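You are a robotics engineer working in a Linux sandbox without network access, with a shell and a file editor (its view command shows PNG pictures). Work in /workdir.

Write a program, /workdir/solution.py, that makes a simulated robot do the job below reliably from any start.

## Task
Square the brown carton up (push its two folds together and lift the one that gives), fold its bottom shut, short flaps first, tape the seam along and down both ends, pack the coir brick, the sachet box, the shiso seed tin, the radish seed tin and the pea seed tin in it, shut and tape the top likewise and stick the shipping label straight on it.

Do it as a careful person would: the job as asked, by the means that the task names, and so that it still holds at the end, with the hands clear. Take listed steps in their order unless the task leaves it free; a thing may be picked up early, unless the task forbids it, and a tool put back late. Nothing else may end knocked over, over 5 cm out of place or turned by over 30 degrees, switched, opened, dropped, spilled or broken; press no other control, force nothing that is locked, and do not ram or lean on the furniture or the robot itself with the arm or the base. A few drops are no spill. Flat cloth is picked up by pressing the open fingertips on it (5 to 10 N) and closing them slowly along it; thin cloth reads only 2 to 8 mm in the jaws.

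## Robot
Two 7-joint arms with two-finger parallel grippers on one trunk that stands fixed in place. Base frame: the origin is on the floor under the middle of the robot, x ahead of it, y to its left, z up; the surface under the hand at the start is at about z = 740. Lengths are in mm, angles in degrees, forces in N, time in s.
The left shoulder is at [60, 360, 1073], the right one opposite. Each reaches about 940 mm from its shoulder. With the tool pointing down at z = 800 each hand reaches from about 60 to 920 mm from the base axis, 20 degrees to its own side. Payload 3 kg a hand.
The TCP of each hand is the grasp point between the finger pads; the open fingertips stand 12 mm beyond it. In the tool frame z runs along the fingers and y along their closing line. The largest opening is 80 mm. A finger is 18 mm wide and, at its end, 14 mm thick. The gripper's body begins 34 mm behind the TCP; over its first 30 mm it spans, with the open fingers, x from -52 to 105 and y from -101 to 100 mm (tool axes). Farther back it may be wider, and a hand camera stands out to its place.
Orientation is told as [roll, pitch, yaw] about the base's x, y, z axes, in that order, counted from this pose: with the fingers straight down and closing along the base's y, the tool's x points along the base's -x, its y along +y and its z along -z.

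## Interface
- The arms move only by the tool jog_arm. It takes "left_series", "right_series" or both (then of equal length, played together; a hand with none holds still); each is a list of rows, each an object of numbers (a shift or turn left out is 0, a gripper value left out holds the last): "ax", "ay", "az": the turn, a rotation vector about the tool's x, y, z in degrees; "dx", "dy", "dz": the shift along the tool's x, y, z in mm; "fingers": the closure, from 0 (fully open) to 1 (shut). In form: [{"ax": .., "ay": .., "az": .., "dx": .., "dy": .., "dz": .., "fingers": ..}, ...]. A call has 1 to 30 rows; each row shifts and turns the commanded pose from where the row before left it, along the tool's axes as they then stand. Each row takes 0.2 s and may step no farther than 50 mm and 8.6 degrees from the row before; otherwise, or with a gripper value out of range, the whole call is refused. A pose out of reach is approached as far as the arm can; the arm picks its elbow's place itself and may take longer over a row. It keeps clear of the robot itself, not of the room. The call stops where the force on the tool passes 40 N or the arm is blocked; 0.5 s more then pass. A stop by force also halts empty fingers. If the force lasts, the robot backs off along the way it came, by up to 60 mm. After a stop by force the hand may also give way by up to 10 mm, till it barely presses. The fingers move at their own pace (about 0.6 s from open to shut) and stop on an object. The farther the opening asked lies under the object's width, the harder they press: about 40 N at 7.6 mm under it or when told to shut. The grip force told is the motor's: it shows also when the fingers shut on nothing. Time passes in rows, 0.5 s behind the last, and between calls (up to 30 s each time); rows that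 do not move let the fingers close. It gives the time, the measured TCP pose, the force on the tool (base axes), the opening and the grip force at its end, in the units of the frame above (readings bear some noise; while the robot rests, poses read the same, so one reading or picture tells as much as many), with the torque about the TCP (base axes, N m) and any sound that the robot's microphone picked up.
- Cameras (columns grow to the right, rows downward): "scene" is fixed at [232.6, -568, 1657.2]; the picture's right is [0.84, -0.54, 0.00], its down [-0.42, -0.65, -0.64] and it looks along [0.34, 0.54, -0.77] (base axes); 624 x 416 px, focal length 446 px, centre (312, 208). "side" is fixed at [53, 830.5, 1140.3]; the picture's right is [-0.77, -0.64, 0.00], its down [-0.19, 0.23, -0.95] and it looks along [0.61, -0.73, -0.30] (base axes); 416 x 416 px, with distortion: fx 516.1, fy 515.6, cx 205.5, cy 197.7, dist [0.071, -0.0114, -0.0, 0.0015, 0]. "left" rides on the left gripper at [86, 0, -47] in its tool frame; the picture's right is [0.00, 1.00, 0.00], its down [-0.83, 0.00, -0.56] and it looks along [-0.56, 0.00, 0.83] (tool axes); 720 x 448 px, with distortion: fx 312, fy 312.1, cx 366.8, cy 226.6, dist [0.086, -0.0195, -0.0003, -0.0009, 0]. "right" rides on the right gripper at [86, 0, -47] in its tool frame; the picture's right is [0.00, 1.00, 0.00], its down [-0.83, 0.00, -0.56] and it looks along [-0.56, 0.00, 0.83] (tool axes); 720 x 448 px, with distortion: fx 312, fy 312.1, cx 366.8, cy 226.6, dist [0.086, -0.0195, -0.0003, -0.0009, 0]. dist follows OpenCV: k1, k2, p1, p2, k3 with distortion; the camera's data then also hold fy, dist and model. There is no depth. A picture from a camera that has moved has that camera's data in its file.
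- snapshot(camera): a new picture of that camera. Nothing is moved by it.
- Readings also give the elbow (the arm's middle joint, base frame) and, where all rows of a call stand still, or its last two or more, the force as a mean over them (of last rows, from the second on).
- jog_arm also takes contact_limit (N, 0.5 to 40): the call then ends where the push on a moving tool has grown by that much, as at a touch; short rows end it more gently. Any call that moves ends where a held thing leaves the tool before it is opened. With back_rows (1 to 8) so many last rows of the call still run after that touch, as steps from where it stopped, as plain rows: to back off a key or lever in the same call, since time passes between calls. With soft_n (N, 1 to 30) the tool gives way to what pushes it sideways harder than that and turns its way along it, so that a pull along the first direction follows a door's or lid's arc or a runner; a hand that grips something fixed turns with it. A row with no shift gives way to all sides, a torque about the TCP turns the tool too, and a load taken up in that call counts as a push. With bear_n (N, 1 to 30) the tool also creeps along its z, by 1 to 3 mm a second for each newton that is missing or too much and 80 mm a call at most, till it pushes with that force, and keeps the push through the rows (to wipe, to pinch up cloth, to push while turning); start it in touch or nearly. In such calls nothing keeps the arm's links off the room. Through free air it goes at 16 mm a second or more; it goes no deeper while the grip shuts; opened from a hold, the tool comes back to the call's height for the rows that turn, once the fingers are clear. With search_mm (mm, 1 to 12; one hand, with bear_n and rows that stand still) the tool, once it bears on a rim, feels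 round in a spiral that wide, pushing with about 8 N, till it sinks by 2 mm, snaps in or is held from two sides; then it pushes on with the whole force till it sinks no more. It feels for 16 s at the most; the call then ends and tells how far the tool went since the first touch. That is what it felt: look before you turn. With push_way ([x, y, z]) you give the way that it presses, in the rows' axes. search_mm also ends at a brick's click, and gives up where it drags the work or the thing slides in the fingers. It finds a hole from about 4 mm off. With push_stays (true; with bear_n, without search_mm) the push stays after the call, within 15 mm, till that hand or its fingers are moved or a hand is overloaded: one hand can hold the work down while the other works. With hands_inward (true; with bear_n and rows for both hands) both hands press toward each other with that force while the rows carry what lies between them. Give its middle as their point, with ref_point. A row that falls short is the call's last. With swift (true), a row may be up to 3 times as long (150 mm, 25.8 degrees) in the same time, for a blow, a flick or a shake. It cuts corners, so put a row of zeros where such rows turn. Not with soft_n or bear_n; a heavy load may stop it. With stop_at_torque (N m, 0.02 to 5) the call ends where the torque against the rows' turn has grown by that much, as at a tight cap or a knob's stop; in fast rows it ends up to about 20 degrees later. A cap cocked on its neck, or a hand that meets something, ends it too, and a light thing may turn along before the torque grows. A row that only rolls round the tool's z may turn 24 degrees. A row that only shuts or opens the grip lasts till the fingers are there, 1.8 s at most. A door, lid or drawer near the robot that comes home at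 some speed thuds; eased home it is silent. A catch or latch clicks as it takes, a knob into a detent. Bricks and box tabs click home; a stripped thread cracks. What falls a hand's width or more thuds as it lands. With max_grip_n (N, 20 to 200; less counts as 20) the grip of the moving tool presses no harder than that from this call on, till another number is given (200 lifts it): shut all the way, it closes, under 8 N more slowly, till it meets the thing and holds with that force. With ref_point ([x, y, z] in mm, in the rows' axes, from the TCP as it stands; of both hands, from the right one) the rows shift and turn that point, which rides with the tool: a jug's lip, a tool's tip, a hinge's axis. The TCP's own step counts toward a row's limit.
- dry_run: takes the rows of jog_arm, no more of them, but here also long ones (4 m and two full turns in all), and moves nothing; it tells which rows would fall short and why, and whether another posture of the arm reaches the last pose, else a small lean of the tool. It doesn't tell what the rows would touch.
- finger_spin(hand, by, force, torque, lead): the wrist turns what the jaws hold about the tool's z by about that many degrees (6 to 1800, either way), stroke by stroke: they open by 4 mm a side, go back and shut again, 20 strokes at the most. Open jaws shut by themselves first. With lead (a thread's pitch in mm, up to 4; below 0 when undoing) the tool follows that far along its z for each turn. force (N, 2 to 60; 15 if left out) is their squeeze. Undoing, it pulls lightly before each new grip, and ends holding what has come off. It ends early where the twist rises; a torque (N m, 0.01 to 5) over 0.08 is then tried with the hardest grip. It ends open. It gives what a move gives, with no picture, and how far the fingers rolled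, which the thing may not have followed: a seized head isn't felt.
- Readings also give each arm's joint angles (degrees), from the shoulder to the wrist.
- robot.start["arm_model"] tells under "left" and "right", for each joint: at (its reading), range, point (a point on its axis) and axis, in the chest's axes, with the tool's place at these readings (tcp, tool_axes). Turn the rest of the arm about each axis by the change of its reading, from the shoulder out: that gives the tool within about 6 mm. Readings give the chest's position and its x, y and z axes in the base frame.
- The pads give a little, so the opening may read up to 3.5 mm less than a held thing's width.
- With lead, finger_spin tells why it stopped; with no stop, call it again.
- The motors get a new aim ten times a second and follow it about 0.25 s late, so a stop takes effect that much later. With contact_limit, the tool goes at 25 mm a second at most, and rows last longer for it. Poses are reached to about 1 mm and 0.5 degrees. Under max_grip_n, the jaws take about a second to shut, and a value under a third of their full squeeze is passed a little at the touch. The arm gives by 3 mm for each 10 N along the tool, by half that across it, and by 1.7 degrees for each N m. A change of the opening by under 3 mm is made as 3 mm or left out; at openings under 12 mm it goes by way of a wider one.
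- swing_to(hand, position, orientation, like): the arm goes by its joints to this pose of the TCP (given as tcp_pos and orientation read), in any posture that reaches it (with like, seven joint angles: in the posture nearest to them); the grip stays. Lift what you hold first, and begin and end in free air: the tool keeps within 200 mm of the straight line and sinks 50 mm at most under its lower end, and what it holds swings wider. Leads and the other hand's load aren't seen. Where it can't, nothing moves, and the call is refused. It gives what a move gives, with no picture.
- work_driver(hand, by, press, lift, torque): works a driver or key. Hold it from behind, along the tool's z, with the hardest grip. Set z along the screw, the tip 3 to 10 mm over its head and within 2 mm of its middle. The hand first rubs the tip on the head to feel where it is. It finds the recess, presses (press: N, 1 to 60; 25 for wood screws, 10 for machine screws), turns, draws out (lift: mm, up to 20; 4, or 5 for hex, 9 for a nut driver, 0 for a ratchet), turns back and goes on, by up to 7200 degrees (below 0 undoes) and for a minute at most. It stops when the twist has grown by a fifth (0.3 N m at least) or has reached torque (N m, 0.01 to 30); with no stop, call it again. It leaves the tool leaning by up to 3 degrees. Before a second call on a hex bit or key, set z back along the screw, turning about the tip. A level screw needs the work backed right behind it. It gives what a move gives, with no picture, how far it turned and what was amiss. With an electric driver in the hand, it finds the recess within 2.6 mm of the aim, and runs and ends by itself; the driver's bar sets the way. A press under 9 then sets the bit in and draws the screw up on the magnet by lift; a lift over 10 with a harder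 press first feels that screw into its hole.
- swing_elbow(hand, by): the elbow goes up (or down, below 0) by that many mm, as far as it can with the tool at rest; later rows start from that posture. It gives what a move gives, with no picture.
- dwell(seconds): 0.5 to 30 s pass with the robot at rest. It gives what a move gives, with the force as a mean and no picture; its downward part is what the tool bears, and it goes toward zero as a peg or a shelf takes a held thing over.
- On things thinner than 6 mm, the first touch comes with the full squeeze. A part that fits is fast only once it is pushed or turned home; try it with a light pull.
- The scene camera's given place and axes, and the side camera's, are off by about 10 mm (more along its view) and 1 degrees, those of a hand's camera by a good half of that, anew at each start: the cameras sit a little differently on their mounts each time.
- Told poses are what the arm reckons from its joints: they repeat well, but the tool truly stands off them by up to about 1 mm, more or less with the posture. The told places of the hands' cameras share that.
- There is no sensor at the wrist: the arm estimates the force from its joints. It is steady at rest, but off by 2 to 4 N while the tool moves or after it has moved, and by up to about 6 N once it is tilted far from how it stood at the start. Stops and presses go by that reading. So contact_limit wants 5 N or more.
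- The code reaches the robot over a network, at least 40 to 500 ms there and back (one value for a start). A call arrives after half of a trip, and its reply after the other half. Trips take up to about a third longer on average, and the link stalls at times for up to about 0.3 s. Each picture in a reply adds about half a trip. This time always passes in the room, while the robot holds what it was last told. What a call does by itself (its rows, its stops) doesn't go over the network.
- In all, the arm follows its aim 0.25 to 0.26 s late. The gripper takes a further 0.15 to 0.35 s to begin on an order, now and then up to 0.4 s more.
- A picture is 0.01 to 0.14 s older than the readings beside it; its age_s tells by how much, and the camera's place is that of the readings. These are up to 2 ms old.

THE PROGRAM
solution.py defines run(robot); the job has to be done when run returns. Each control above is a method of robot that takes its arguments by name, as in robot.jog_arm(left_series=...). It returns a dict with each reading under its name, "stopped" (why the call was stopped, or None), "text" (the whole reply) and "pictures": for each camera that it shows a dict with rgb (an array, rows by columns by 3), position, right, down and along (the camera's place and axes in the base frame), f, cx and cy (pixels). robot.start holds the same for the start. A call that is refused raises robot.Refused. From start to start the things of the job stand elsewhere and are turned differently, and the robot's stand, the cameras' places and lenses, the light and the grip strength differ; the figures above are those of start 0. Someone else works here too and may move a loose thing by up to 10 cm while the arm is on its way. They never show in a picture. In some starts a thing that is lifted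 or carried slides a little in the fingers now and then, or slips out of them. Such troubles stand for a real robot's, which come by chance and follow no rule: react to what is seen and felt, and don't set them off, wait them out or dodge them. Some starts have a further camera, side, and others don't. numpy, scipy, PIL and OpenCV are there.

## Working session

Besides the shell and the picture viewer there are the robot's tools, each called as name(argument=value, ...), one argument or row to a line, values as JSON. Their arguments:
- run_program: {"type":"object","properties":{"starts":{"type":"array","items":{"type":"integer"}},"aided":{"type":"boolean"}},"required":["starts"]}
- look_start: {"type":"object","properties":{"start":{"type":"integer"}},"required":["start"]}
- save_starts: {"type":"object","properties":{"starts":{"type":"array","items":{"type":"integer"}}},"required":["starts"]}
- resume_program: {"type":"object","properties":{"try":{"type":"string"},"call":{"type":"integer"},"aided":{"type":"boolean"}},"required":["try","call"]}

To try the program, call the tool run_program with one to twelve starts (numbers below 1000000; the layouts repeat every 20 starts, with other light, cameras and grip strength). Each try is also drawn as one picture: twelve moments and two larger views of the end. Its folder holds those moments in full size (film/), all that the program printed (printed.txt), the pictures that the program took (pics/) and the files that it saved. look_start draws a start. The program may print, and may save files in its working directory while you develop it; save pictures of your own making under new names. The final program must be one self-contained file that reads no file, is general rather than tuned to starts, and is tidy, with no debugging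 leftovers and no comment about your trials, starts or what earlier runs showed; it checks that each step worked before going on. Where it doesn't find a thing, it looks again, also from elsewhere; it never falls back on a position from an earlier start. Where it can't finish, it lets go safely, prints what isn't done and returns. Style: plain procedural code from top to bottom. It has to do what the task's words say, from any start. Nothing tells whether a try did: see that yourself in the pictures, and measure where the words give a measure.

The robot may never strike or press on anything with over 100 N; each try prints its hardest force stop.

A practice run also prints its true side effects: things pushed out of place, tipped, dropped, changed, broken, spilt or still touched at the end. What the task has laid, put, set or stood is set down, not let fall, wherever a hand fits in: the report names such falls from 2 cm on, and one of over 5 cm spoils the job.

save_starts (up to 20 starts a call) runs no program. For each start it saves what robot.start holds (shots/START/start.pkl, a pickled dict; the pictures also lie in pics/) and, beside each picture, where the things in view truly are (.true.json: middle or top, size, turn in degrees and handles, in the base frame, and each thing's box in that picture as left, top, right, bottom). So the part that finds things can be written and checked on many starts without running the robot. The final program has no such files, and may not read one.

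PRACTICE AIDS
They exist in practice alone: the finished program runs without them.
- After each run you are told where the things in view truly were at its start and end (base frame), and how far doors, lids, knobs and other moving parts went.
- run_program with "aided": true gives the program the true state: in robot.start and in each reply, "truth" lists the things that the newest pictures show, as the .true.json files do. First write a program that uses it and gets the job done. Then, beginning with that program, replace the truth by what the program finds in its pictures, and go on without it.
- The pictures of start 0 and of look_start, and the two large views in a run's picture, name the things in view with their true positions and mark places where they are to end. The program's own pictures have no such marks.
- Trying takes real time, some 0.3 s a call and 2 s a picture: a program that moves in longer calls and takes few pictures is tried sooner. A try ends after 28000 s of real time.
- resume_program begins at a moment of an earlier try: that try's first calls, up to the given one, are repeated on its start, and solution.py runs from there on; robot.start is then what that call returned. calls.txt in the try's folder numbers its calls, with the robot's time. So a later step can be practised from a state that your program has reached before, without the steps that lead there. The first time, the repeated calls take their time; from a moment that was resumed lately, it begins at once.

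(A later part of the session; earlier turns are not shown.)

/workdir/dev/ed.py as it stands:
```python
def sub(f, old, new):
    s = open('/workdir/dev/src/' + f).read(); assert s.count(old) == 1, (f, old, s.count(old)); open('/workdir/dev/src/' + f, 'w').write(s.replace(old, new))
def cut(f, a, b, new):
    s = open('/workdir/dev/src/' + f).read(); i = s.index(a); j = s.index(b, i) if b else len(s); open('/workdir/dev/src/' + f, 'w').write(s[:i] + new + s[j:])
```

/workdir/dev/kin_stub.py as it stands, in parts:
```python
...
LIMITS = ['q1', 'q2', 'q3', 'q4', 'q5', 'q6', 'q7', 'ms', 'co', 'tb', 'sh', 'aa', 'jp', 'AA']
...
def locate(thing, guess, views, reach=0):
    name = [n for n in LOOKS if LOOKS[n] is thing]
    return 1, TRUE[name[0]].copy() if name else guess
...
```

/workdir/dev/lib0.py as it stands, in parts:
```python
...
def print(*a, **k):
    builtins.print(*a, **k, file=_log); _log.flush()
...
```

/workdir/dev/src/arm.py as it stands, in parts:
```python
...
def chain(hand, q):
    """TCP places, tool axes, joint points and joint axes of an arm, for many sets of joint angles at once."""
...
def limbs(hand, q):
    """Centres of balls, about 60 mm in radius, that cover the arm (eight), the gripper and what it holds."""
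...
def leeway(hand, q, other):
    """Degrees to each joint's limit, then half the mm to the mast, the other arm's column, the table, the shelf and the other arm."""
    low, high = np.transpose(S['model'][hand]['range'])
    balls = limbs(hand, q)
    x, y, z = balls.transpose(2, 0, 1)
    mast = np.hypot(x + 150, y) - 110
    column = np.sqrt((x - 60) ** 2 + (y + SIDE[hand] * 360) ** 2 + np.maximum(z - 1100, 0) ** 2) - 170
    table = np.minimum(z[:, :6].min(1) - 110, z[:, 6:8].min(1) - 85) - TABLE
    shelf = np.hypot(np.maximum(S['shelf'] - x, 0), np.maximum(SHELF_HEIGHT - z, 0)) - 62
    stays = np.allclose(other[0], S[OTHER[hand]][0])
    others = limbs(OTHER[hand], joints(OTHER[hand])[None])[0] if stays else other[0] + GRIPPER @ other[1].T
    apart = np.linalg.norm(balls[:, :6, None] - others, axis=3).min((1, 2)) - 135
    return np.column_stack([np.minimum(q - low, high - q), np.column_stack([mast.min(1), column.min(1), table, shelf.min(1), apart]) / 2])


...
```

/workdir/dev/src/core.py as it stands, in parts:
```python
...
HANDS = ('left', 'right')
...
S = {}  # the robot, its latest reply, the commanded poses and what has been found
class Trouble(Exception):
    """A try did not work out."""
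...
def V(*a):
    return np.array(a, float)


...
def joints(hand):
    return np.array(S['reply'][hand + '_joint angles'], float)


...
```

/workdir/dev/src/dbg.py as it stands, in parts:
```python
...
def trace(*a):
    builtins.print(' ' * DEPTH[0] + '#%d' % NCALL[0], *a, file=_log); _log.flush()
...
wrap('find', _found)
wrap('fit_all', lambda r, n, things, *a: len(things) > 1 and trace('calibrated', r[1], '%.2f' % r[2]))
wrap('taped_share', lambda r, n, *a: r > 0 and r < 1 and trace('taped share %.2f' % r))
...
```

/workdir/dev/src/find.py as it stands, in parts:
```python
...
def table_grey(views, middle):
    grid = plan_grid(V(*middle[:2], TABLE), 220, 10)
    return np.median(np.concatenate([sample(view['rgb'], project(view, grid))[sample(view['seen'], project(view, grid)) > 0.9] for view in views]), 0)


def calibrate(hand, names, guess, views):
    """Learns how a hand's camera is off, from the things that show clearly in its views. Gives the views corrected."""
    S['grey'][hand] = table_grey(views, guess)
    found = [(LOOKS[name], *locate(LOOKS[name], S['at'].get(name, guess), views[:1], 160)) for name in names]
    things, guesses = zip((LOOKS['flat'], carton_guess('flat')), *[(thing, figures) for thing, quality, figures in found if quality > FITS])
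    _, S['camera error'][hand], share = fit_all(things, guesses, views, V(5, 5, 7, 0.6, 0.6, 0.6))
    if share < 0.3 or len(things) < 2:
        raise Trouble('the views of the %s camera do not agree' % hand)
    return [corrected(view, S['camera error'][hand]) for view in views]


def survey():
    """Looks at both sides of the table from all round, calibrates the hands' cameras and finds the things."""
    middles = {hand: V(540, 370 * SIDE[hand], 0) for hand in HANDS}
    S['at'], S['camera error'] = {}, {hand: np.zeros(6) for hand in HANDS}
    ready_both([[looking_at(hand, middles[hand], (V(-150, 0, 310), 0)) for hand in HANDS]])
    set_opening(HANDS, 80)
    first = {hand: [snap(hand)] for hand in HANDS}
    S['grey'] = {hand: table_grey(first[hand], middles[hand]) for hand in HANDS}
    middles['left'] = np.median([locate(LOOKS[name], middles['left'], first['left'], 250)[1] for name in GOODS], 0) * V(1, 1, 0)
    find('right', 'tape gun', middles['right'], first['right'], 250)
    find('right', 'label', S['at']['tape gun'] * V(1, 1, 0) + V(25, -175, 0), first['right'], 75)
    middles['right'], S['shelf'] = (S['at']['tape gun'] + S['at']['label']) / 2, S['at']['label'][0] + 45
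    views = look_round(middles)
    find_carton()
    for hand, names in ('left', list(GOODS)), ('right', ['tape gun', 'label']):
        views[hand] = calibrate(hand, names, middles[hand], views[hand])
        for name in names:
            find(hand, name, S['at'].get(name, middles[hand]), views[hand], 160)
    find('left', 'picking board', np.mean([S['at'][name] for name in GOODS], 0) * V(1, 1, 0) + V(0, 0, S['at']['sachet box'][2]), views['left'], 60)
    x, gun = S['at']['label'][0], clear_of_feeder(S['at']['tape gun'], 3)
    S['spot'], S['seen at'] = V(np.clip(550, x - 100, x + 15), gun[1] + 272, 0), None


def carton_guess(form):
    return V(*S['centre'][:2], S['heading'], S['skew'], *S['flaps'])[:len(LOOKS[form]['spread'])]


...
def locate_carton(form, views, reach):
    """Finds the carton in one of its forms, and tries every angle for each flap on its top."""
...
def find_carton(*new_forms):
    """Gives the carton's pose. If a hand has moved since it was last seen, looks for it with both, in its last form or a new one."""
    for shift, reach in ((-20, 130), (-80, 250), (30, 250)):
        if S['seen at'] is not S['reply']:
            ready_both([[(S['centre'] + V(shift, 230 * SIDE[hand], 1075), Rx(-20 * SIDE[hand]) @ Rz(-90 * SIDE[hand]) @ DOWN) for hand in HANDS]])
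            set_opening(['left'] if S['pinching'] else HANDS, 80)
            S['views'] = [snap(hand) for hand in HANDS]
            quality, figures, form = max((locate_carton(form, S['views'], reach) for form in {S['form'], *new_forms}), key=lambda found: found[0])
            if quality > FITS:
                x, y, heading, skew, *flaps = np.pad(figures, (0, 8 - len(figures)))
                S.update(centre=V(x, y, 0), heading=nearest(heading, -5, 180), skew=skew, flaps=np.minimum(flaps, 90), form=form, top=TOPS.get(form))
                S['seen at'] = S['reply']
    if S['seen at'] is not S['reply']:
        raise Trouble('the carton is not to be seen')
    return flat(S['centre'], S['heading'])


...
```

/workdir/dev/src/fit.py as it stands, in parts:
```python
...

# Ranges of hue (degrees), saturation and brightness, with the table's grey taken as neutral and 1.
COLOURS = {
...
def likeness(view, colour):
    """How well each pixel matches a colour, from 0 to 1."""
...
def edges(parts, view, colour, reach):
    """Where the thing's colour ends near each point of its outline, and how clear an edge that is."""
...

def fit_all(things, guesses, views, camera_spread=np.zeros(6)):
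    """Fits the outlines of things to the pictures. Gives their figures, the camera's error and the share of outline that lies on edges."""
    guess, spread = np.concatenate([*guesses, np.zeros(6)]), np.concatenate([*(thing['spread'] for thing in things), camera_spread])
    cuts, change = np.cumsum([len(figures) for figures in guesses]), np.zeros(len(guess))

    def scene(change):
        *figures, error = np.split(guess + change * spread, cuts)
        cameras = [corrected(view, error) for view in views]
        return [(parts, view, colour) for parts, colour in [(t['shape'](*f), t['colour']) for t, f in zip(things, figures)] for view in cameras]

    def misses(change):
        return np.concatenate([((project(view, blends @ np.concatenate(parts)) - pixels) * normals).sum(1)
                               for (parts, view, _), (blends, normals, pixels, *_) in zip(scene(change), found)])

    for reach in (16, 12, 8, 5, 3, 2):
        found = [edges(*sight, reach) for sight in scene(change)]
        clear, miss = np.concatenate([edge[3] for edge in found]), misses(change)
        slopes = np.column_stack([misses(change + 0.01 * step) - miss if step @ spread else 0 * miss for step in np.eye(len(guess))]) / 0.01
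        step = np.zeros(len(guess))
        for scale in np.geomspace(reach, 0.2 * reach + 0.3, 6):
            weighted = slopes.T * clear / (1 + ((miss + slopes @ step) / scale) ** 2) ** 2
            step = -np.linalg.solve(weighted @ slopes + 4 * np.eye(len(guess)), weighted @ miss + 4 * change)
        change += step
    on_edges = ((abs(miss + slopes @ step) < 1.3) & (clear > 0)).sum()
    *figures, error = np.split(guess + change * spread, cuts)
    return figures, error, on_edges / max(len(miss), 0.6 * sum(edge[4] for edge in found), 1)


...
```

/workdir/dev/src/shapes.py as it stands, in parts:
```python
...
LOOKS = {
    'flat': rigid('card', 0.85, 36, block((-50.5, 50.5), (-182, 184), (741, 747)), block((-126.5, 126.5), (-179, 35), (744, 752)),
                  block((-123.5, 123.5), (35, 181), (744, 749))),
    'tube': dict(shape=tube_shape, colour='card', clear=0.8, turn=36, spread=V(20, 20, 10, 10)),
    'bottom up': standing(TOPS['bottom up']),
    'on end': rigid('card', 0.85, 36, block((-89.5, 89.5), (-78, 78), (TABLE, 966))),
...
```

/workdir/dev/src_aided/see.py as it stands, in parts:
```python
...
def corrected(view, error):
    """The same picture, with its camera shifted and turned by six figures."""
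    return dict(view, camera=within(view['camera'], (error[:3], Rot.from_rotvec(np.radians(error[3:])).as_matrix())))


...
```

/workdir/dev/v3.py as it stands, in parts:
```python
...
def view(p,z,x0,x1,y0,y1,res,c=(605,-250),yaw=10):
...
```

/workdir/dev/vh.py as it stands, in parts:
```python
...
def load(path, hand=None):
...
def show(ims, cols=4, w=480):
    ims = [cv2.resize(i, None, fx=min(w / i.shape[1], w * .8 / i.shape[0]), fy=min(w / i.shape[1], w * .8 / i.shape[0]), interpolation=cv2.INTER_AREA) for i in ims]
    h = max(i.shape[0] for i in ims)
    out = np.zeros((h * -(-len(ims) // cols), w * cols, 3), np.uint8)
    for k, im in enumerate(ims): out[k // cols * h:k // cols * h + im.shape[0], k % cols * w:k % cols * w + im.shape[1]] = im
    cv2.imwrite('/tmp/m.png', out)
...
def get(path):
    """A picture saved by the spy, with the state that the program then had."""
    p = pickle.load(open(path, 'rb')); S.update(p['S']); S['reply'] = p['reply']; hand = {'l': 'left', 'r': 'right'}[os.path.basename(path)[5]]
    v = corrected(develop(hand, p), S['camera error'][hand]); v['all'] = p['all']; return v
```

```bash
cd /workdir/runs; for d in 109_*; do echo == $d; cat $d/printed.txt; grep -E "TROUBLE|CRASH|MOVED|END|refused|tight|low|heard|stopped|labelled|share" $d/log.txt | cut -c1-240; done
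```

```text
== 109_start204
The carton is packed, taped and labelled.
 #9 tight left 3/3
#47 low tube 0.29
#88 low flat 0.14
#117 low tube 0.31
#255 taped share 0.06
#293 taped share 0.27
#418 low bottom up 0.45
#437 low on end 0.44
 #538 ["stopped in row 14 (left hand): the force on the tool changed by as much as was asked; the commanded pose now lies on the row's line, as far along as the tool go"]
#754 low upright 0.67
 #789 MOVED coir brick [544.0, -7.0, 763.0] -141.0 -> [527.0, 3.0, 763.0] -96.0 6
 #789 MOVED sachet box [593.0, 23.0, 762.0] -140.0 -> [541.0, 59.0, 762.0] -95.0 8
 #789 MOVED shiso seed tin [535.0, 79.0, 766.0] -166.0 -> [460.0, 59.0, 766.0] -121.0 6
 #789 MOVED radish seed tin [576.0, -5.0, 798.0] -95.0 -> [548.0, 27.0, 798.0] -50.0 5
 #790 MOVED coir brick [527.0, 3.0, 763.0] -96.0 -> [549.0, -8.0, 763.0] -52.0 6
 #790 MOVED sachet box [541.0, 59.0, 762.0] -95.0 -> [520.0, 43.0, 762.0] -52.0 8
#799 taped share 0.27
 #822 low upright 0.73
#886 low upright 0.71
#886 labelled False q 0.00 {'centre': [533.0, -408.0, 815.0], 'yaw': -92.0, 'tilt': 0}
#982 low upright 0.75
#982 labelled True q 1.04 {'centre': [570.0, -1.0, 845.0], 'yaw': -59.0, 'tilt': 0}
#982 END t=1659 cpu 76
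== 109_start207
Stopped, because the label is not to be seen. Not done: squaring the carton, folding its bottom, taping its bottom, turning it over, packing the goods, folding its top, taping its top, sticking the label on, putting the gun back.
 #29 TROUBLE the label is not to be seen [('find', 655)] L [ 468.2  370.  1021. ] [0.4 1.7 0.7] R [ 542.2 -435.8  968.7] [1.  0.2 1.6]
 #61 TROUBLE the label is not to be seen [('find', 655)] L [ 468.2  370.  1021. ] [ 0.7  2.7 -0.8] R [ 542.1 -435.4  968.7] [-0.7 -0.5  1.2]
 #95 TROUBLE the label is not to be seen [('find', 655)] L [ 468.2  370.  1021. ] [1.8 1.7 0.1] R [ 541.9 -435.8  968.7] [0.1 0.4 0.2]
 #127 TROUBLE the label is not to be seen [('find', 655)] L [ 468.2  370.  1021. ] [2.5 0.7 0.8] R [ 542.1 -435.7  968.7] [ 0.7 -0.2  1.6]
#132 END t=174 cpu 14
== 109_start209
Stopped, because the carton is not to be seen. Not done: taping its bottom, turning it over, packing the goods, folding its top, taping its top, sticking the label on, putting the gun back.
#47 low tube 0.12
#87 low flat 0.13
#115 low tube 0.30
 #284 TROUBLE a hand fell short of its aim [('swivel', 1015), ('both', 186), ('move', 174)] L [482.5 -40.3 899.2] [-8.1  7.8 -1.6] R [ 594.3 -181.5  903.4] [ 4.8 -7.9 -2.1]
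#296 low bottom up 0.35
#302 low bottom up 0.36
#308 low bottom up 0.39
#308 TROUBLE the carton is not to be seen [('find_carton', 755)] L [ 566.8  122.6 1075. ] [-2.  -0.3 -0.3] R [ 566.8 -337.4 1075. ] [0.2 0.4 0.2]
#319 low bottom up 0.40
#325 low bottom up 0.31
#331 low bottom up 0.33
#331 TROUBLE the carton is not to be seen [('find_carton', 755)] L [ 566.8  122.6 1075. ] [-2.3 -1.5  0.1] R [ 566.8 -337.4 1075. ] [ 1.2 -0.1  0.1]
#342 low bottom up 0.39
#348 low bottom up 0.32
#354 low bottom up 0.34
#354 TROUBLE the carton is not to be seen [('find_carton', 755)] L [ 566.8  122.6 1075. ] [-1.7 -0.5  0.2] R [ 566.8 -337.4 1075. ] [ 0.9 -0.6  0.5]
#365 low bottom up 0.35
#371 low bottom up 0.35
#377 low bottom up 0.36
#377 TROUBLE the carton is not to be seen [('find_carton', 755)] L [ 566.8  122.6 1075. ] [-2.3 -0.4 -0.2] R [ 566.8 -337.4 1075. ] [ 1.1 -0.3  0.9]
#378 END t=568 cpu 43
== 109_start213
Stopped, because the carton is not to be seen. Not done: squaring the carton, folding its bottom, taping its bottom, turning it over, packing the goods, folding its top, taping its top, sticking the label on, putting the gun back.
 #31 MOVED spare tape roll [857.0, -601.0, 812.0] 130.0 -> [860.0, -605.0, 764.0] 90.0 0
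 #62 low flat 0.54
 #72 low flat 0.54
 #78 low flat 0.51
 #78 TROUBLE the carton is not to be seen [('find_carton', 755)] L [ 550.  230. 1075.] [-1.6 -0.5 -0.6] R [ 550. -230. 1075.] [-0.1 -2.7  1.5]
 #97 MOVED spare tape roll [860.0, -605.0, 764.0] 90.0 -> [857.0, -601.0, 812.0] 130.0 0
 #110 MOVED spare tape roll [857.0, -601.0, 812.0] 130.0 -> [860.0, -605.0, 764.0] 90.0 0
 #111 MOVED spare tape roll [860.0, -605.0, 764.0] 90.0 -> [857.0, -601.0, 812.0] 130.0 0
 #138 low flat 0.54
 #148 low flat 0.54
 #154 low flat 0.49
 #154 TROUBLE the carton is not to be seen [('find_carton', 755)] L [ 550.  230. 1075.] [-1.9 -0.5 -0.4] R [ 550. -230. 1075.] [-0.4 -2.7 -0.4]
 #186 MOVED spare tape roll [857.0, -601.0, 812.0] 130.0 -> [860.0, -605.0, 764.0] 90.0 0
 #187 MOVED spare tape roll [860.0, -605.0, 764.0] 90.0 -> [857.0, -601.0, 812.0] 130.0 0
 #214 low flat 0.55
 #224 low flat 0.54
 #230 low flat 0.49
 #230 TROUBLE the carton is not to be seen [('find_carton', 755)] L [ 550.  230. 1075.] [-1.7  0.3 -1.5] R [ 550. -230. 1075.] [-2.4 -1.4  1.3]
 #262 MOVED spare tape roll [857.0, -601.0, 812.0] 130.0 -> [860.0, -605.0, 764.0] 90.0 0
 #263 MOVED spare tape roll [860.0, -605.0, 764.0] 90.0 -> [857.0, -601.0, 812.0] 130.0 0
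 #290 low flat 0.55
 #300 low flat 0.54
 #306 low flat 0.49
 #306 TROUBLE the carton is not to be seen [('find_carton', 755)] L [ 550.  230. 1075.] [-0.4 -0.3 -1.1] R [ 550. -230. 1075.] [-1.6 -2.3  1.4]
#307 END t=401 cpu 35
```

```bash
cd /workdir/runs; head -20 109_start207/log.txt | cut -c1-200; ls 109_start207/p00[0-2]*; sed -n '/#25[0-9]/,/#308/p' 109_start209/log.txt | cut -c1-250 | head -40; grep -n "28[0-9]" 109_start209/calls.txt | head -20 | cut -c1-200
cat > /tmp/lb.py <<'E'
import sys; sys.path.insert(0,'/workdir/dev')
exec(open('/workdir/dev/vh.py').read())
S['upturned']={}
ims=[]
for f in sorted(glob.glob('/workdir/runs/109_start207/p00[0-2]*r_*.pkl')):
    v = get(f)
    if not S['grey']: S['grey']={'right': table_grey([v], V(540,-370,0))}
    print(f[-25:], S['grey'], locate(LOOKS['label'], V(472,-400,0), [v], 75), S['at'])
    im = np.clip(v['rgb'],0,255).astype(np.uint8)[:,:,::-1]
    ims += [im, np.dstack([likeness(v,'white')*255]*3).astype(np.uint8)]
show(ims[:8], 4, 450)
E
cd /workdir/dev; sed -i 's/    v = corrected(develop(hand, p), S\[.camera error.\]\[hand\]); v\[.all.\] = p\[.all.\]; return v/    v = corrected(develop(hand, p), S["camera error"][hand]); v["all"] = p["all"]; v["truth"] = p["truth"]; return v/' vh.py; python3 /tmp/lb.py
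```

```text
#0 survey t=0
 #7 found tape gun q 0.72 [ 451.7 -260.8    8.9] err [ -3.3 -10.8  -1.1]
 #29 TROUBLE the label is not to be seen [('find', 655)] L [ 468.2  370.  1021. ] [0.4 1.7 0.7] R [ 542.2 -435.8  968.7] [1.  0.2 1.6]
#30 let_go t=43
#34 survey t=49
 #42 found tape gun q 0.67 [ 451.6 -260.4    9. ] err [ -3.4 -10.4  -1. ]
 #61 TROUBLE the label is not to be seen [('find', 655)] L [ 468.2  370.  1021. ] [ 0.7  2.7 -0.8] R [ 542.1 -435.4  968.7] [-0.7 -0.5  1.2]
#62 let_go t=84
#66 survey t=90
 #74 found tape gun q 0.66 [ 451.4 -260.8    8.9] err [ -3.6 -10.8  -1.1]
 #95 TROUBLE the label is not to be seen [('find', 655)] L [ 468.2  370.  1021. ] [1.8 1.7 0.1] R [ 541.9 -435.8  968.7] [0.1 0.4 0.2]
#96 let_go t=127
#100 survey t=133
 #108 found tape gun q 0.69 [ 451.6 -260.7    8.9] err [ -3.4 -10.7  -1.1]
 #127 TROUBLE the label is not to be seen [('find', 655)] L [ 468.2  370.  1021. ] [2.5 0.7 0.8] R [ 542.1 -435.7  968.7] [ 0.7 -0.2  1.6]
#128 let_go t=168
#132 END t=174 cpu 14
109_start207/p0006l_survey.pkl
109_start207/p0007r_survey.pkl
109_start207/p0010r_find.pkl
109_start207/p0014r_find.pkl
109_start207/p0021r_find.pkl
109_start207/p0025r_find.pkl
109_start207/p0029r_find.pkl
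 #257 felt -4.5 [-0.3 -0.1  5.6] FL [-1.3  0.5 16.1]
#273 carton bottom up [ 536.8 -107.4  -52.6    0.6   88.8   90.    87.6   87.9] true [598.0, -62.0, 866.0] 127.0/90 baB=90 frB=90 leB=90 riB=90
#273 swivel 40 t=450
 #284 ['left hand out of reach, approached as far as the arm can: row 18 (row 18: the arm would meet the other arm; short by 4.0 mm and 3.0 degrees)']
 #284 TROUBLE a hand fell short of its aim [('swivel', 1015), ('both', 186), ('move', 174)] L [482.5 -40.3 899.2] [-8.1  7.8 -1.6] R [ 594.3 -181.5  903.4] [ 4.8 -7.9 -2.1]
#285 let_go t=473
#296 low bottom up 0.35
#302 low bottom up 0.36
#308 low bottom up 0.39
176:176 281.6 s jog_arm
177:177 285.6 s jog_arm
178:178 289.2 s dwell
280:280 460.0 s snapshot
281:281 462.9 s jog_arm
282:282 464.5 s jog_arm
283:283 468.8 s jog_arm
284:284 473.0 s jog_arm
285:285 473.1 s snapshot
286:286 474.4 s jog_arm
287:287 476.1 s jog_arm
288:288 477.3 s jog_arm
289:289 478.9 s jog_arm
tart207/p0007r_survey.pkl {'right': array([126. , 128.9, 126. ], dtype=float32)} (np.float64(0.5263157894736842), array([ 470.5, -400.4,   -0.1])) {}
_start207/p0010r_find.pkl {'left': array([144.4, 147.5, 138. ], dtype=float32), 'right': array([126. , 128.9, 126. ], dtype=float32)} (np.float64(0.4997341839447103), array([ 467.3, -408.2,    0.1])) {'tape gun': array([ 451.7, -260.8,    8.9])}
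_start207/p0014r_find.pkl {'left': array([144.4, 147.5, 138. ], dtype=float32), 'right': array([126. , 128.9, 126. ], dtype=float32)} (np.float64(0.4898384575299636), array([ 470.7, -408.7,    0.4])) {'tape gun': array([ 451.7, -260.8,    8.9])}
_start207/p0021r_find.pkl {'left': array([144.4, 147.5, 138. ], dtype=float32), 'right': array([126. , 128.9, 126. ], dtype=float32)} (np.float64(0.514354066985646), array([ 466. , -405.8,   -0. ])) {'tape gun': array([ 451.7, -260.8,    8.9])}
_start207/p0025r_find.pkl {'left': array([144.4, 147.5, 138. ], dtype=float32), 'right': array([126. , 128.9, 126. ], dtype=float32)} (np.float64(0.5038236617183987), array([ 469.6, -398.4,    0. ])) {'tape gun': array([ 451.7, -260.8,    8.9])}
_start207/p0029r_find.pkl {'left': array([144.4, 147.5, 138. ], dtype=float32), 'right': array([126. , 128.9, 126. ], dtype=float32)} (np.float64(0.5120910384068279), array([ 462.9, -403.7,    0.3])) {'tape gun': array([ 451.7, -260.8,    8.9])}
```

View /tmp/m.png

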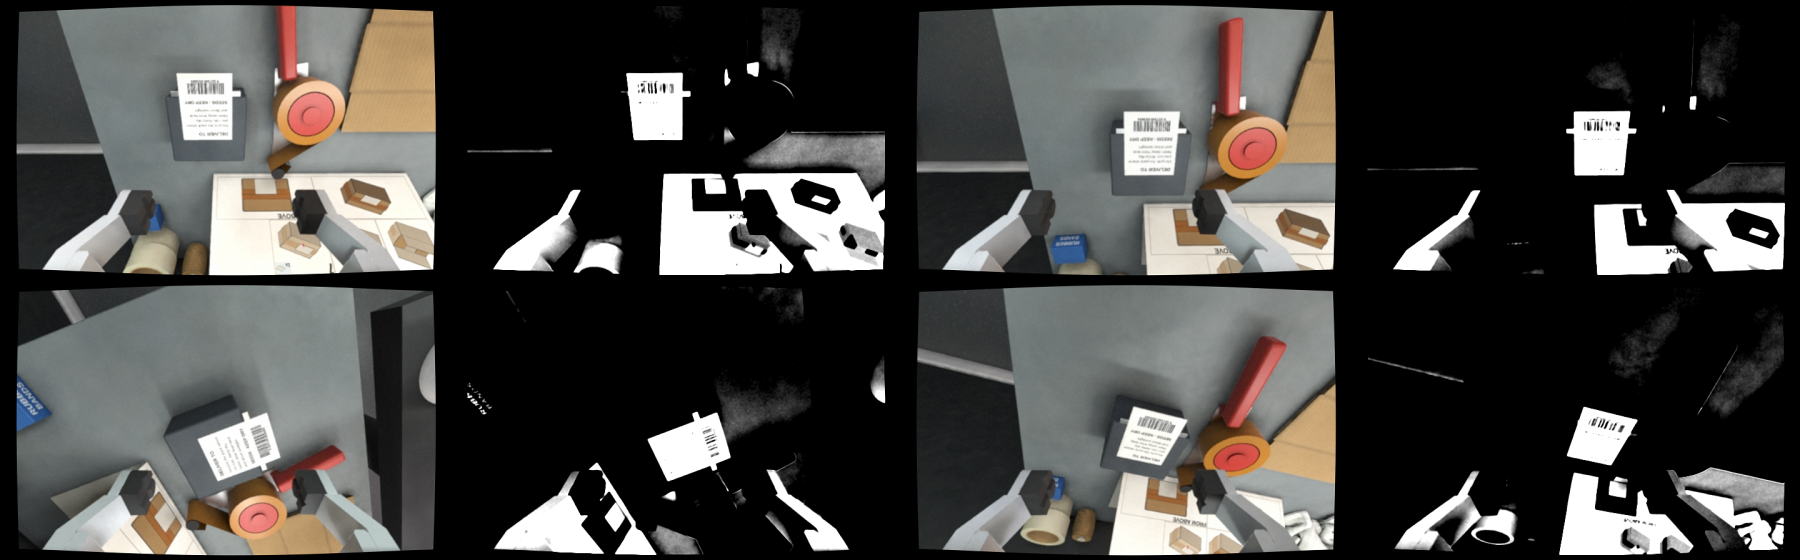

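```bash
cd /workdir/runs/109_start209; ls p028* p029*; python3 - <<'E'
import pickle, numpy as np, cv2
p=pickle.load(open([f for f in __import__('glob').glob('p0285*')][0],'rb'))
print({k:v for k,v in p['reply'].items() if 'joint' in k or 'elbow' in k})
cv2.imwrite('/tmp/m.png', cv2.resize(p['rgb'][:,:,::-1],None,fx=1.6,fy=1.6))
E
cat /workdir/dev/kin.py
```

```text
p0280r_make_sure_of_carton.pkl
p0285s_shift.pkl
p0295l_find_carton.pkl
p0296r_find_carton.pkl
{'left_joint angles': [33.1, 16.6, 10.0, 128.7, -1.5, 23.7, -8.7], 'left_elbow': [193.0, 256.0, 1353.0], 'right_joint angles': [-98.7, -50.0, 105.4, 116.0, 62.9, 72.5, -152.0], 'right_elbow': [177.0, -119.0, 1259.2], "left joints allow a turn about the tool's z of": [240.0, -150.0], "right joints allow a turn about the tool's z of": [0.0, -70.0]}
# whole job on a kinematic stand-in: python3 kin.py layouts [NAME=value ...]
import sys, pickle, inspect, os, warnings, collections
os.environ['OMP_NUM_THREADS'] = '1'; os.environ['OPENBLAS_NUM_THREADS'] = '1'; warnings.simplefilter('ignore')
from multiprocessing import Pool
def one(arg):
    s, sets = arg
    G = {}
    for f in 'core arm see fit shapes find hold square carry flaps tape pack label job'.split(): exec(compile(open('/workdir/dev/src/%s.py' % f).read(), f, 'exec'), G)
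    exec(compile(open('/workdir/dev/kin_stub.py').read(), 'stub', 'exec'), G)
    for a in sets: exec(a, G)
    return G['simulate'](s)
if __name__ == '__main__':
    L = pickle.load(open('/workdir/dev/layouts.pkl', 'rb'))
    ss = sorted(L) if sys.argv[1] == 'all' else eval('[%s]' % sys.argv[1])
    with Pool(2) as p:
        for out in p.imap(one, [(s, sys.argv[2:]) for s in ss]): print(out, flush=True)
```

View /tmp/m.png

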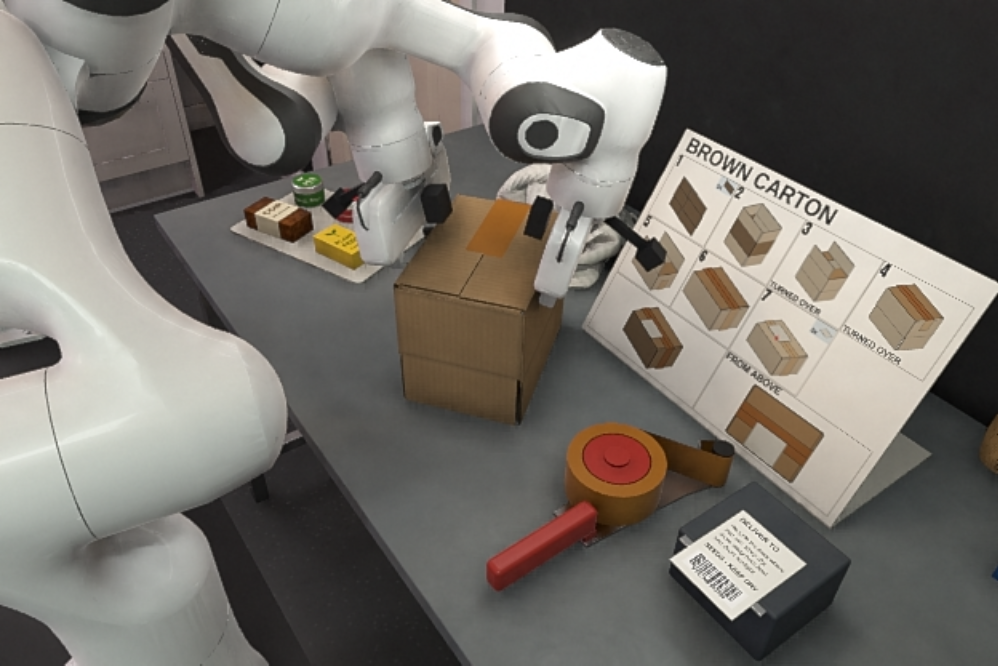

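```bash
cd /workdir/dev; cat kin_stub.py; cat > /tmp/ap.py <<'E'
import pickle, glob, numpy as np
G=globals()
for f in 'core arm'.split(): exec(open('/workdir/dev/src/%s.py' % f).read())
np.set_printoptions(precision=0, suppress=True, linewidth=200)
st=pickle.load(open('/workdir/shots/0/start.pkl','rb'))
p=pickle.load(open('/workdir/runs/109_start209/p0285s_shift.pkl','rb'))
S.update(p['S']); S['model']=st['arm_model']; S['reply']=p['reply']
B={h: limbs(h, joints(h)[None])[0] for h in HANDS}
for h in HANDS: print(h, B[h]); print(chain(h, joints(h)[None])[2][0]); print(S['model'][h]['range'])
print(np.linalg.norm(B['left'][:,None]-B['right'],axis=2))
E
python3 /tmp/ap.py
```

```text
import pickle, inspect, collections, os
LIMITS = ['q1', 'q2', 'q3', 'q4', 'q5', 'q6', 'q7', 'ms', 'co', 'tb', 'sh', 'aa', 'jp', 'AA']
START = pickle.load(open('/workdir/shots/0/start.pkl', 'rb'))
NCALL = [0]; SHOW = 7; W = {}; LOG = collections.OrderedDict(); COUNT = collections.Counter(); STAGE = ['']; NEAR = {}
UPTO = 99
class Fake:
    Refused = ValueError
    def __init__(self):
        self.q = {h: np.array(START[h + '_joint angles'], float) for h in HANDS}
        self.start = START; self.sg = {}
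    def reply(self, text=''):
        r = dict(stopped=None, text=text, clock=0)
        for h in HANDS:
            p, R = self.pose[h]
            r.update({h + '_tcp_pos': p, h + '_orientation': Rot.from_matrix(R @ DOWN).as_euler('xyz', degrees=True), h + '_joint angles': self.q[h], h + '_force': V(0, 0, 0), h + '_gripper_width': WIDTH[0], h + '_grasp_force': 40})
        return r
    def note(self, hands, miss):
        f, names = sys._getframe(2), []
        while f: names.append(f.f_code.co_name); f = f.f_back
        who = next(n for n in names if n not in ('act', 'move', 'go', 'both', 'ready', 'ready_both', 'get_ready', 'prepare', 'withdraw', 'work_flaps', 'carry', 'swing', '<genexpr>', 'set_opening', 'settle', 'approach'))
        balls = {h: limbs(h, self.q[h][None])[0] for h in HANDS}
        apart = np.linalg.norm(balls['left'][:6, None] - balls['right'][None, :6], axis=2).min()
        for h in hands:
            l = np.r_[leeway(h, self.q[h][None], self.pose[OTHER[h]])[0], -miss[h] if miss[h] > 3 else 120 * self.sg[h], (apart - 150) / 2]
            key = (STAGE[0], who[:9], h[0])
            if l.min() < LOG.get(key, (999,))[0]: LOG[key] = (l.min(), LIMITS[l.argmin()])
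    def jog_arm(self, **k):
        NCALL[0] += 1
        hands = [h for h in HANDS if h + '_series' in k]
        for i in range(len(k[hands[0] + '_series'])):
            miss = {}
            for h in hands:
                r = k[h + '_series'][i]; p, R = self.pose[h]
                self.pose[h] = p + R @ V(*[r.get(a, 0) for a in ('dx', 'dy', 'dz')]), R @ Rot.from_rotvec(np.radians([r.get(a, 0) for a in ('ax', 'ay', 'az')])).as_matrix()
                q = self.q[h][None]
                for t in fractions((p, R), self.pose[h], 10, 2): q, m, sg = solve(h, between((p, R), self.pose[h], t), q, 1)
                q, m, sg = solve(h, self.pose[h], q, 2)
                if m[0] > 3: q, m, sg = solve(h, self.pose[h], q, 4)
                self.q[h], miss[h] = q[0], m[0]; self.sg[h] = sg[0]
            if i % 3 == 0 or i == len(k[hands[0] + '_series']) - 1: self.note(hands, miss)
        return self.reply()
    def swing_to(self, hand, position, orientation, like):
        COUNT[hand] += 1; self.q[hand] = np.array(like)
        self.pose[hand] = V(*position), Rot.from_euler('xyz', orientation, degrees=True).as_matrix() @ DOWN
        return self.reply()
    def dwell(self, seconds): return self.reply()
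import sys
def nothing(*a, **k): pass
snap = table_grey = make_sure_of_carton = nothing
def bare_half_is_next(): find_carton(); return not TRUE['taped']
WIDTH = [50]
_take = take
def take(hand, name, pick, size): WIDTH[0] = size; _take(hand, name, pick, size)
def calibrate(hand, names, guess, views): return views
def shows_in_carton(*a): return True
TRUE = {}
def locate(thing, guess, views, reach=0):
    name = [n for n in LOOKS if LOOKS[n] is thing]
    return 1, TRUE[name[0]].copy() if name else guess
def locate_carton(form, views, reach):
    if 'flat' in TRUE: return 1, TRUE.pop('flat'), 'flat'
    return (1 if form == TRUE['form'] else 0), carton_guess(form), form
def after(name, then):
    f = globals()[name]
    def wrapper(*a, **k):
        r = f(*a, **k); then(*a, **k); return r
    globals()[name] = wrapper
for _n, _f in ('square_up', 'tube'), ('stand_bottom_up', 'bottom up'), ('stand_on_end', 'on end'), ('stand_upright', 'upright'):
    after(_n, lambda _f=_f: (TRUE.update(form=_f), S.update(flaps=np.zeros(4))))
after('tape_half', lambda: TRUE.update(taped=True))
after('swivel', lambda *a, **k: k.get('ends') == -90 and TRUE.update(taped=False))
after('open_top', lambda: TRUE.update(taped=False))
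after('stick_label', lambda: TRUE.update(labelled=True))
_drag = drag_gun
def drag_gun(to):
    global find
    f, n = find, [0]
    def find(hand, name, guess, views, reach=0):
        n[0] += 1
        if n[0] == 2: TRUE['tape gun'] = to.copy()
        f(hand, name, guess, views)
    NEAR.setdefault('drag', (to - S['at']['tape gun']).round().tolist())
    _drag(to); find = f
def half_is_taped(): find_carton(); return TRUE['taped']
def is_labelled(): find_carton(); return TRUE['labelled']
def feel_for(pose_at, toward): go('right', pose_at(0)); return 0
def simulate(s):
    W.update(pickle.load(open('/workdir/dev/layouts.pkl', 'rb'))[s])
    fig = lambda n, o=0: V(*W[n]['centre'][:2], nearest(W[n]['yaw'] + o, 0, 180))
    TRUE.update({n: fig(n) for n in [*GOODS, 'picking board']}, form='flat', taped=False, labelled=False, label=fig('shipping label', 90))
    TRUE['tape gun'] = V(*W['red tape gun']['centre'][:2], W['red tape gun']['yaw'])
    c = fig('brown carton', 90); TRUE['flat'] = c + Rz(c[2]) @ V(0, -75, 0)
    gun = TRUE['tape gun'].copy()
    robot = Fake(); begin(robot); robot.pose = {h: S[h] for h in HANDS}
    for k, (what, step) in enumerate(STEPS[:UPTO]):
        STAGE[0] = str(k); step()
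    return '%d L%s G%s %s spot %s sw %s: ' % (s, S['at']['label'][:2].astype(int), gun.astype(int), NEAR, S['spot'][:2].astype(int), list(COUNT.values())) + ', '.join('%s/%s/%s %.0f%s' % (*k, *v) for k, v in LOG.items() if v[0] < SHOW)
def verbose(stage, whos, hand='right'):
    np.set_printoptions(precision=0, suppress=True, linewidth=200)
    old = Fake.note
    def note(self, hands, miss):
        f, names = sys._getframe(1), []
        while f: names.append(f.f_code.co_name); f = f.f_back
        w = [n for n in names if n in whos]
        if STAGE[0] == stage and w and hand in hands: print(w[0], self.pose[hand][0], self.q[hand], '%.0f' % miss[hand])
        old(self, hands, miss)
    Fake.note = note

def plans():
    global postures
    old = postures
    def postures(hand, poses, others, q=None):
        r = old(hand, poses, others, q); i = r[1].min(1).argmax()
        print(STAGE[0], hand, 'direct' if q is not None else 'best', '%.0f%s' % (r[1][i].min(), LIMITS[r[1][i].argmin()]), r[0][i][0].round(), poses[-2][0].round())
        return r
left [[ 127.  308. 1213.]
 [ 193.  256. 1353.]
 [ 244.  205. 1286.]
 [ 294.  154. 1219.]
 [ 345.  103. 1152.]
 [ 395.   52. 1086.]
 [ 454.   -2. 1135.]
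 [ 465.  -17. 1047.]
 [ 526.   10.  968.]
 [ 423.  -69.  969.]
 [ 439.   16.  952.]
 [ 478.  -35.  934.]]
[[  60.  360. 1073.]
 [  60.  360. 1073.]
 [ 136.  311. 1376.]
 [ 193.  256. 1353.]
 [ 395.   52. 1086.]
 [ 395.   52. 1086.]
 [ 471.  -25.  998.]]
[[-164.0, 164.0], [-99.0, 99.0], [-164.0, 164.0], [6.0, 174.0], [-164.0, 164.0], [-33.0, 179.0], [-209.0, 119.0]]
right [[ 119. -239. 1166.]
 [ 177. -119. 1260.]
 [ 268. -134. 1225.]
 [ 359. -150. 1190.]
 [ 449. -166. 1156.]
 [ 540. -181. 1121.]
 [ 624. -220. 1138.]
 [ 613. -205. 1050.]
 [ 552. -233.  971.]
 [ 653. -152.  972.]
 [ 639. -237.  955.]
 [ 598. -187.  937.]]
[[  60. -360. 1073.]
 [  60. -360. 1073.]
 [  97. -121. 1276.]
 [ 177. -119. 1260.]
 [ 540. -181. 1121.]
 [ 540. -181. 1121.]
 [ 606. -197. 1001.]]
[[-164.0, 164.0], [-99.0, 99.0], [-164.0, 164.0], [6.0, 174.0], [-164.0, 164.0], [-33.0, 179.0], [-209.0, 119.0]]
[[550. 432. 465. 514. 576. 647. 729. 726. 730. 740. 792. 737.]
 [535. 387. 418. 468. 531. 604. 677. 693. 717. 723. 775. 730.]
 [477. 332. 346. 385. 443. 514. 589. 600. 622. 627. 680. 633.]
 [434. 299. 290. 312. 361. 427. 505. 509. 527. 532. 585. 537.]
 [410. 298. 260. 256. 288. 346. 427. 421. 434. 439. 491. 441.]
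 [410. 327. 265. 230. 235. 276. 359. 338. 345. 347. 400. 346.]
 [412. 325. 245. 184. 164. 199. 276. 271. 299. 297. 349. 306.]
 [428. 372. 290. 223. 185. 195. 273. 239. 245. 243. 296. 242.]
 [517. 472. 391. 321. 268. 245. 302. 246. 245. 206. 272. 212.]
 [400. 383. 306. 244. 212. 223. 303. 247. 209. 245. 274. 214.]
 [462. 426. 356. 302. 274. 279. 353. 298. 275. 273. 323. 258.]
 [474. 451. 372. 305. 259. 245. 311. 246. 214. 213. 259. 193.]]
```

```bash
cd /workdir/dev; python3 - <<'E'
from ed import *
sub('arm.py', "axis=3).min((1, 2)) - 135", "axis=3).min((1, 2)) - 170")
sub('see.py', "S['camera error'][hand])", "S['camera error'].get(hand, np.zeros(6)))")
cut('fit.py', "def fit_all(", "    def misses(", '''def fit_all(things, guesses, views):
    """Fits the outlines of things to the pictures, and with them the error of any camera that is not yet calibrated.

    Gives the things' figures, each camera's error and the share of outline that lies on edges."""
    loose = {view['hand'] for view in views} - set(S['camera error'])
    guesses = [*guesses, np.zeros(6), np.zeros(6)]
    spread = np.concatenate([thing['spread'] for thing in things] + [CAMERA_SPREAD * (hand in loose) for hand in HANDS])
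    guess, change = np.concatenate(guesses), np.zeros(len(spread))

    def unpack(change):
        *figures, left, right = np.split(guess + change * spread, np.cumsum([len(part) for part in guesses[:-1]]))
        return figures, {'left': left, 'right': right}

    def scene(change):
        figures, errors = unpack(change)
        cameras = [corrected(view, errors[view['hand']]) for view in views]
        return [(parts, view, colour) for parts, colour in [(t['shape'](*f), t['colour']) for t, f in zip(things, figures)] for view in cameras]

''')
sub('fit.py', """    *figures, error = np.split(guess + change * spread, cuts)
    return figures, error, on_edges""", """    return *unpack(change), on_edges""")
sub('fit.py', "# Ranges of hue", "CAMERA_SPREAD = V(5, 5, 8, 0.6, 0.6, 0.6)  # how far a hand's camera may sit off its told place and axes\n\n# Ranges of hue")
sub('find.py', """    _, S['camera error'][hand], share = fit_all(things, guesses, views, V(5, 5, 7, 0.6, 0.6, 0.6))
    if share < 0.3 or len(things) < 2:
        raise Trouble('the views of the %s camera do not agree' % hand)
    return [corrected(view, S['camera error'][hand]) for view in views]""", """    _, errors, share = fit_all(things, guesses, views)
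    if share < 0.3 or len(things) < 2:
        raise Trouble('the views of the %s camera do not agree' % hand)
    S['camera error'][hand] = errors[hand]
    return [corrected(view, errors[hand]) for view in views]""")
sub('find.py', "S['at'], S['camera error'] = {}, {hand: np.zeros(6) for hand in HANDS}", "S['at'], S['camera error'] = {}, {}")
sub('find.py', """def locate_carton(form, views, reach):
    \"\"\"Finds the carton in one of its forms, and tries every angle for each flap on its top.\"\"\"
    _, figures = locate(LOOKS[form], carton_guess(form), views, reach)""", """def locate_carton(form, views, reach, turn):
    \"\"\"Finds the carton in one of its forms, and tries every angle for each flap on its top.\"\"\"
    _, figures = locate(dict(LOOKS[form], turn=turn), carton_guess(form), views, reach)""")
sub('find.py', "for shift, reach in ((-20, 130), (-80, 250), (30, 250)):", "for shift, *scope in ((-20, 130, 36), (-80, 250, 90), (30, 250, 90)):")
sub('find.py', "locate_carton(form, S['views'], reach) for", "locate_carton(form, S['views'], *scope) for")
sub('dbg.py', "trace('calibrated', r[1], ", "trace('calibrated', r[1][a[1][0]['hand']], ")
E
sed -i 's/def locate_carton(form, views, reach)/def locate_carton(form, views, *a)/; s/apart = np.linalg.norm(balls\[.left.\]\[:6, None\] - balls\[.right.\]\[None, :6\], axis=2).min()/apart = min(np.linalg.norm(balls[h][:6, None] - balls[OTHER[h]][None, :], axis=2).min() for h in HANDS)/; s/(apart - 150) \/ 2/(apart - 170) \/ 2/' kin_stub.py
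sed -i 's/S\["camera error"\]\[hand\]); v\["all"\]/S["camera error"].get(hand, np.zeros(6))); v["all"]/' vh.py
./mk.sh; time python3 kin.py all
```

```text
ok
0 L[ 639 -457] G[ 574 -287    9] {} spot [550 -15] sw [25, 13]: 2/roll_tape/r 2AA
1 L[ 512 -456] G[ 544 -280   10] {'drag': [-15.0, 20.0, -10.0]} spot [527  12] sw [52, 44]: 2/roll_tape/r -2AA, 6/roll_tape/r 5q6, 7/stick_lab/l 3q1
2 L[ 523 -452] G[ 500 -290   13] {'drag': [-12.0, 16.0, -8.0]} spot [538  -2] sw [52, 54]: 6/roll_tape/r 6q6
3 L[ 662 -518] G[ 651 -331   13] {'drag': [-6.0, 8.0, -4.0]} spot [562 -51] sw [34, 24]: 6/roll_tape/r -1AA
4 L[ 533 -408] G[ 468 -244   12] {} spot [548  28] sw [37, 57]: 0/look_roun/l 3q4, 6/roll_tape/r 7q6, 7/stick_lab/l 5q1
5 L[ 483 -409] G[ 498 -236   11] {'drag': [-15.0, 20.0, -10.0]} spot [498  56] sw [49, 56]: 
6 L[ 648 -407] G[ 630 -236    8] {'drag': [-6.0, 8.0, -4.0]} spot [550  44] sw [31, 26]: 6/roll_tape/r 6q6
7 L[ 472 -400] G[ 455 -250   10] {'drag': [-12.0, 16.0, -8.0]} spot [487  38] sw [47, 59]: 6/take/r 5q5, 6/put_back/r 4q5, 6/release/r 4q5
8 L[ 622 -500] G[ 605 -350   10] {'drag': [-12.0, 16.0, -8.0]} spot [550 -62] sw [28, 23]: 6/roll_tape/r -0AA
9 L[ 522 -550] G[ 505 -400   10] {'drag': [-12.0, 16.0, -8.0]} spot [ 537 -112] sw [41, 45]: 
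10 L[ 700 -362] G[ 620 -154   10] {} spot [600 118] sw [34, 19]: 
11 L[ 660 -506] G[ 607 -323   13] {} spot [560 -51] sw [35, 16]: 6/roll_tape/r 1AA
12 L[ 622 -550] G[ 591 -386    9] {'drag': [-6.0, 8.0, -4.0]} spot [ 550 -106] sw [35, 18]: 6/swivel/l -9AA, 6/swivel/r -9AA
13 L[ 487 -461] G[ 455 -300   10] {'drag': [-6.0, 8.0, -4.0]} spot [502 -20] sw [38, 58]: 6/roll_tape/r -5AA
14 L[ 672 -456] G[ 598 -289   10] {} spot [572 -17] sw [23, 19]: 2/roll_tape/r 1AA, 6/roll_tape/r -2AA
15 L[ 621 -471] G[ 550 -280   13] {} spot [550  -8] sw [29, 21]: 
16 L[ 622 -400] G[ 605 -250   10] {'drag': [-12.0, 16.0, -8.0]} spot [550  38] sw [27, 20]: 6/follow/r 7q2, 6/roll_tape/r 4q2, 6/feel_for/r 7q2, 7/stick_lab/l 7q1
17 L[ 551 -453] G[ 490 -287    9] {} spot [550 -15] sw [42, 37]: 0/look_roun/l 3q4, 2/roll_tape/r 5q2, 6/follow/r 1q2, 6/roll_tape/r -2q2, 6/feel_for/r 0q2, 6/put_back/r 4q2
18 L[ 621 -508] G[ 601 -327    9] {} spot [550 -55] sw [26, 23]: 6/roll_tape/r 0AA
19 L[ 572 -450] G[ 528 -284   14] {'drag': [-3.0, 4.0, -2.0]} spot [550  -8] sw [29, 15]: 6/roll_tape/r -4AA
real	4m24.665s
user	8m9.813s
sys	0m18.676s
```

```bash
cd /workdir/dev; python3 - <<'E'
s=open('kin_stub.py').read()
s=s.replace("            if l.min() < LOG.get(key, (999,))[0]: LOG[key] = (l.min(), LIMITS[l.argmin()])",
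"""            if l.min() < LOG.get(key, (999,))[0]:
                D = np.linalg.norm(balls['left'][:, None] - balls['right'], axis=2); D[6:, 6:] = 999
                LOG[key] = (l.min(), LIMITS[l.argmin()] + (str([int(i) for i in np.unravel_index(D.argmin(), D.shape)]) + str([int(balls[k][1][1]) for k in HANDS]) if LIMITS[l.argmin()] == 'AA' else ''))""")
open('kin_stub.py','w').write(s)
E
python3 kin.py 13,19,12,1,14,17
```

```text
13 L[ 487 -461] G[ 455 -300   10] {'drag': [-6.0, 8.0, -4.0]} spot [502 -20] sw [38, 58]: 6/roll_tape/r -5AA[5, 8][83, -473]
19 L[ 572 -450] G[ 528 -284   14] {'drag': [-3.0, 4.0, -2.0]} spot [550  -8] sw [29, 15]: 6/roll_tape/r -4AA[5, 8][111, -447]
12 L[ 622 -550] G[ 591 -386    9] {'drag': [-6.0, 8.0, -4.0]} spot [ 550 -106] sw [35, 18]: 6/swivel/l -9AA[3, 1][76, -96], 6/swivel/r -9AA[3, 1][76, -96]
1 L[ 512 -456] G[ 544 -280   10] {'drag': [-15.0, 20.0, -10.0]} spot [527  12] sw [52, 44]: 2/roll_tape/r -2AA[5, 8][139, -450], 6/roll_tape/r 5q6, 7/stick_lab/l 3q1
14 L[ 672 -456] G[ 598 -289   10] {} spot [572 -17] sw [23, 19]: 2/roll_tape/r 1AA[5, 8][143, -479], 6/roll_tape/r -2AA[5, 8][115, -473]
17 L[ 551 -453] G[ 490 -287    9] {} spot [550 -15] sw [42, 37]: 0/look_roun/l 3q4, 2/roll_tape/r 5q2, 6/follow/r 1q2, 6/roll_tape/r -2q2, 6/feel_for/r 0q2, 6/put_back/r 4q2
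```

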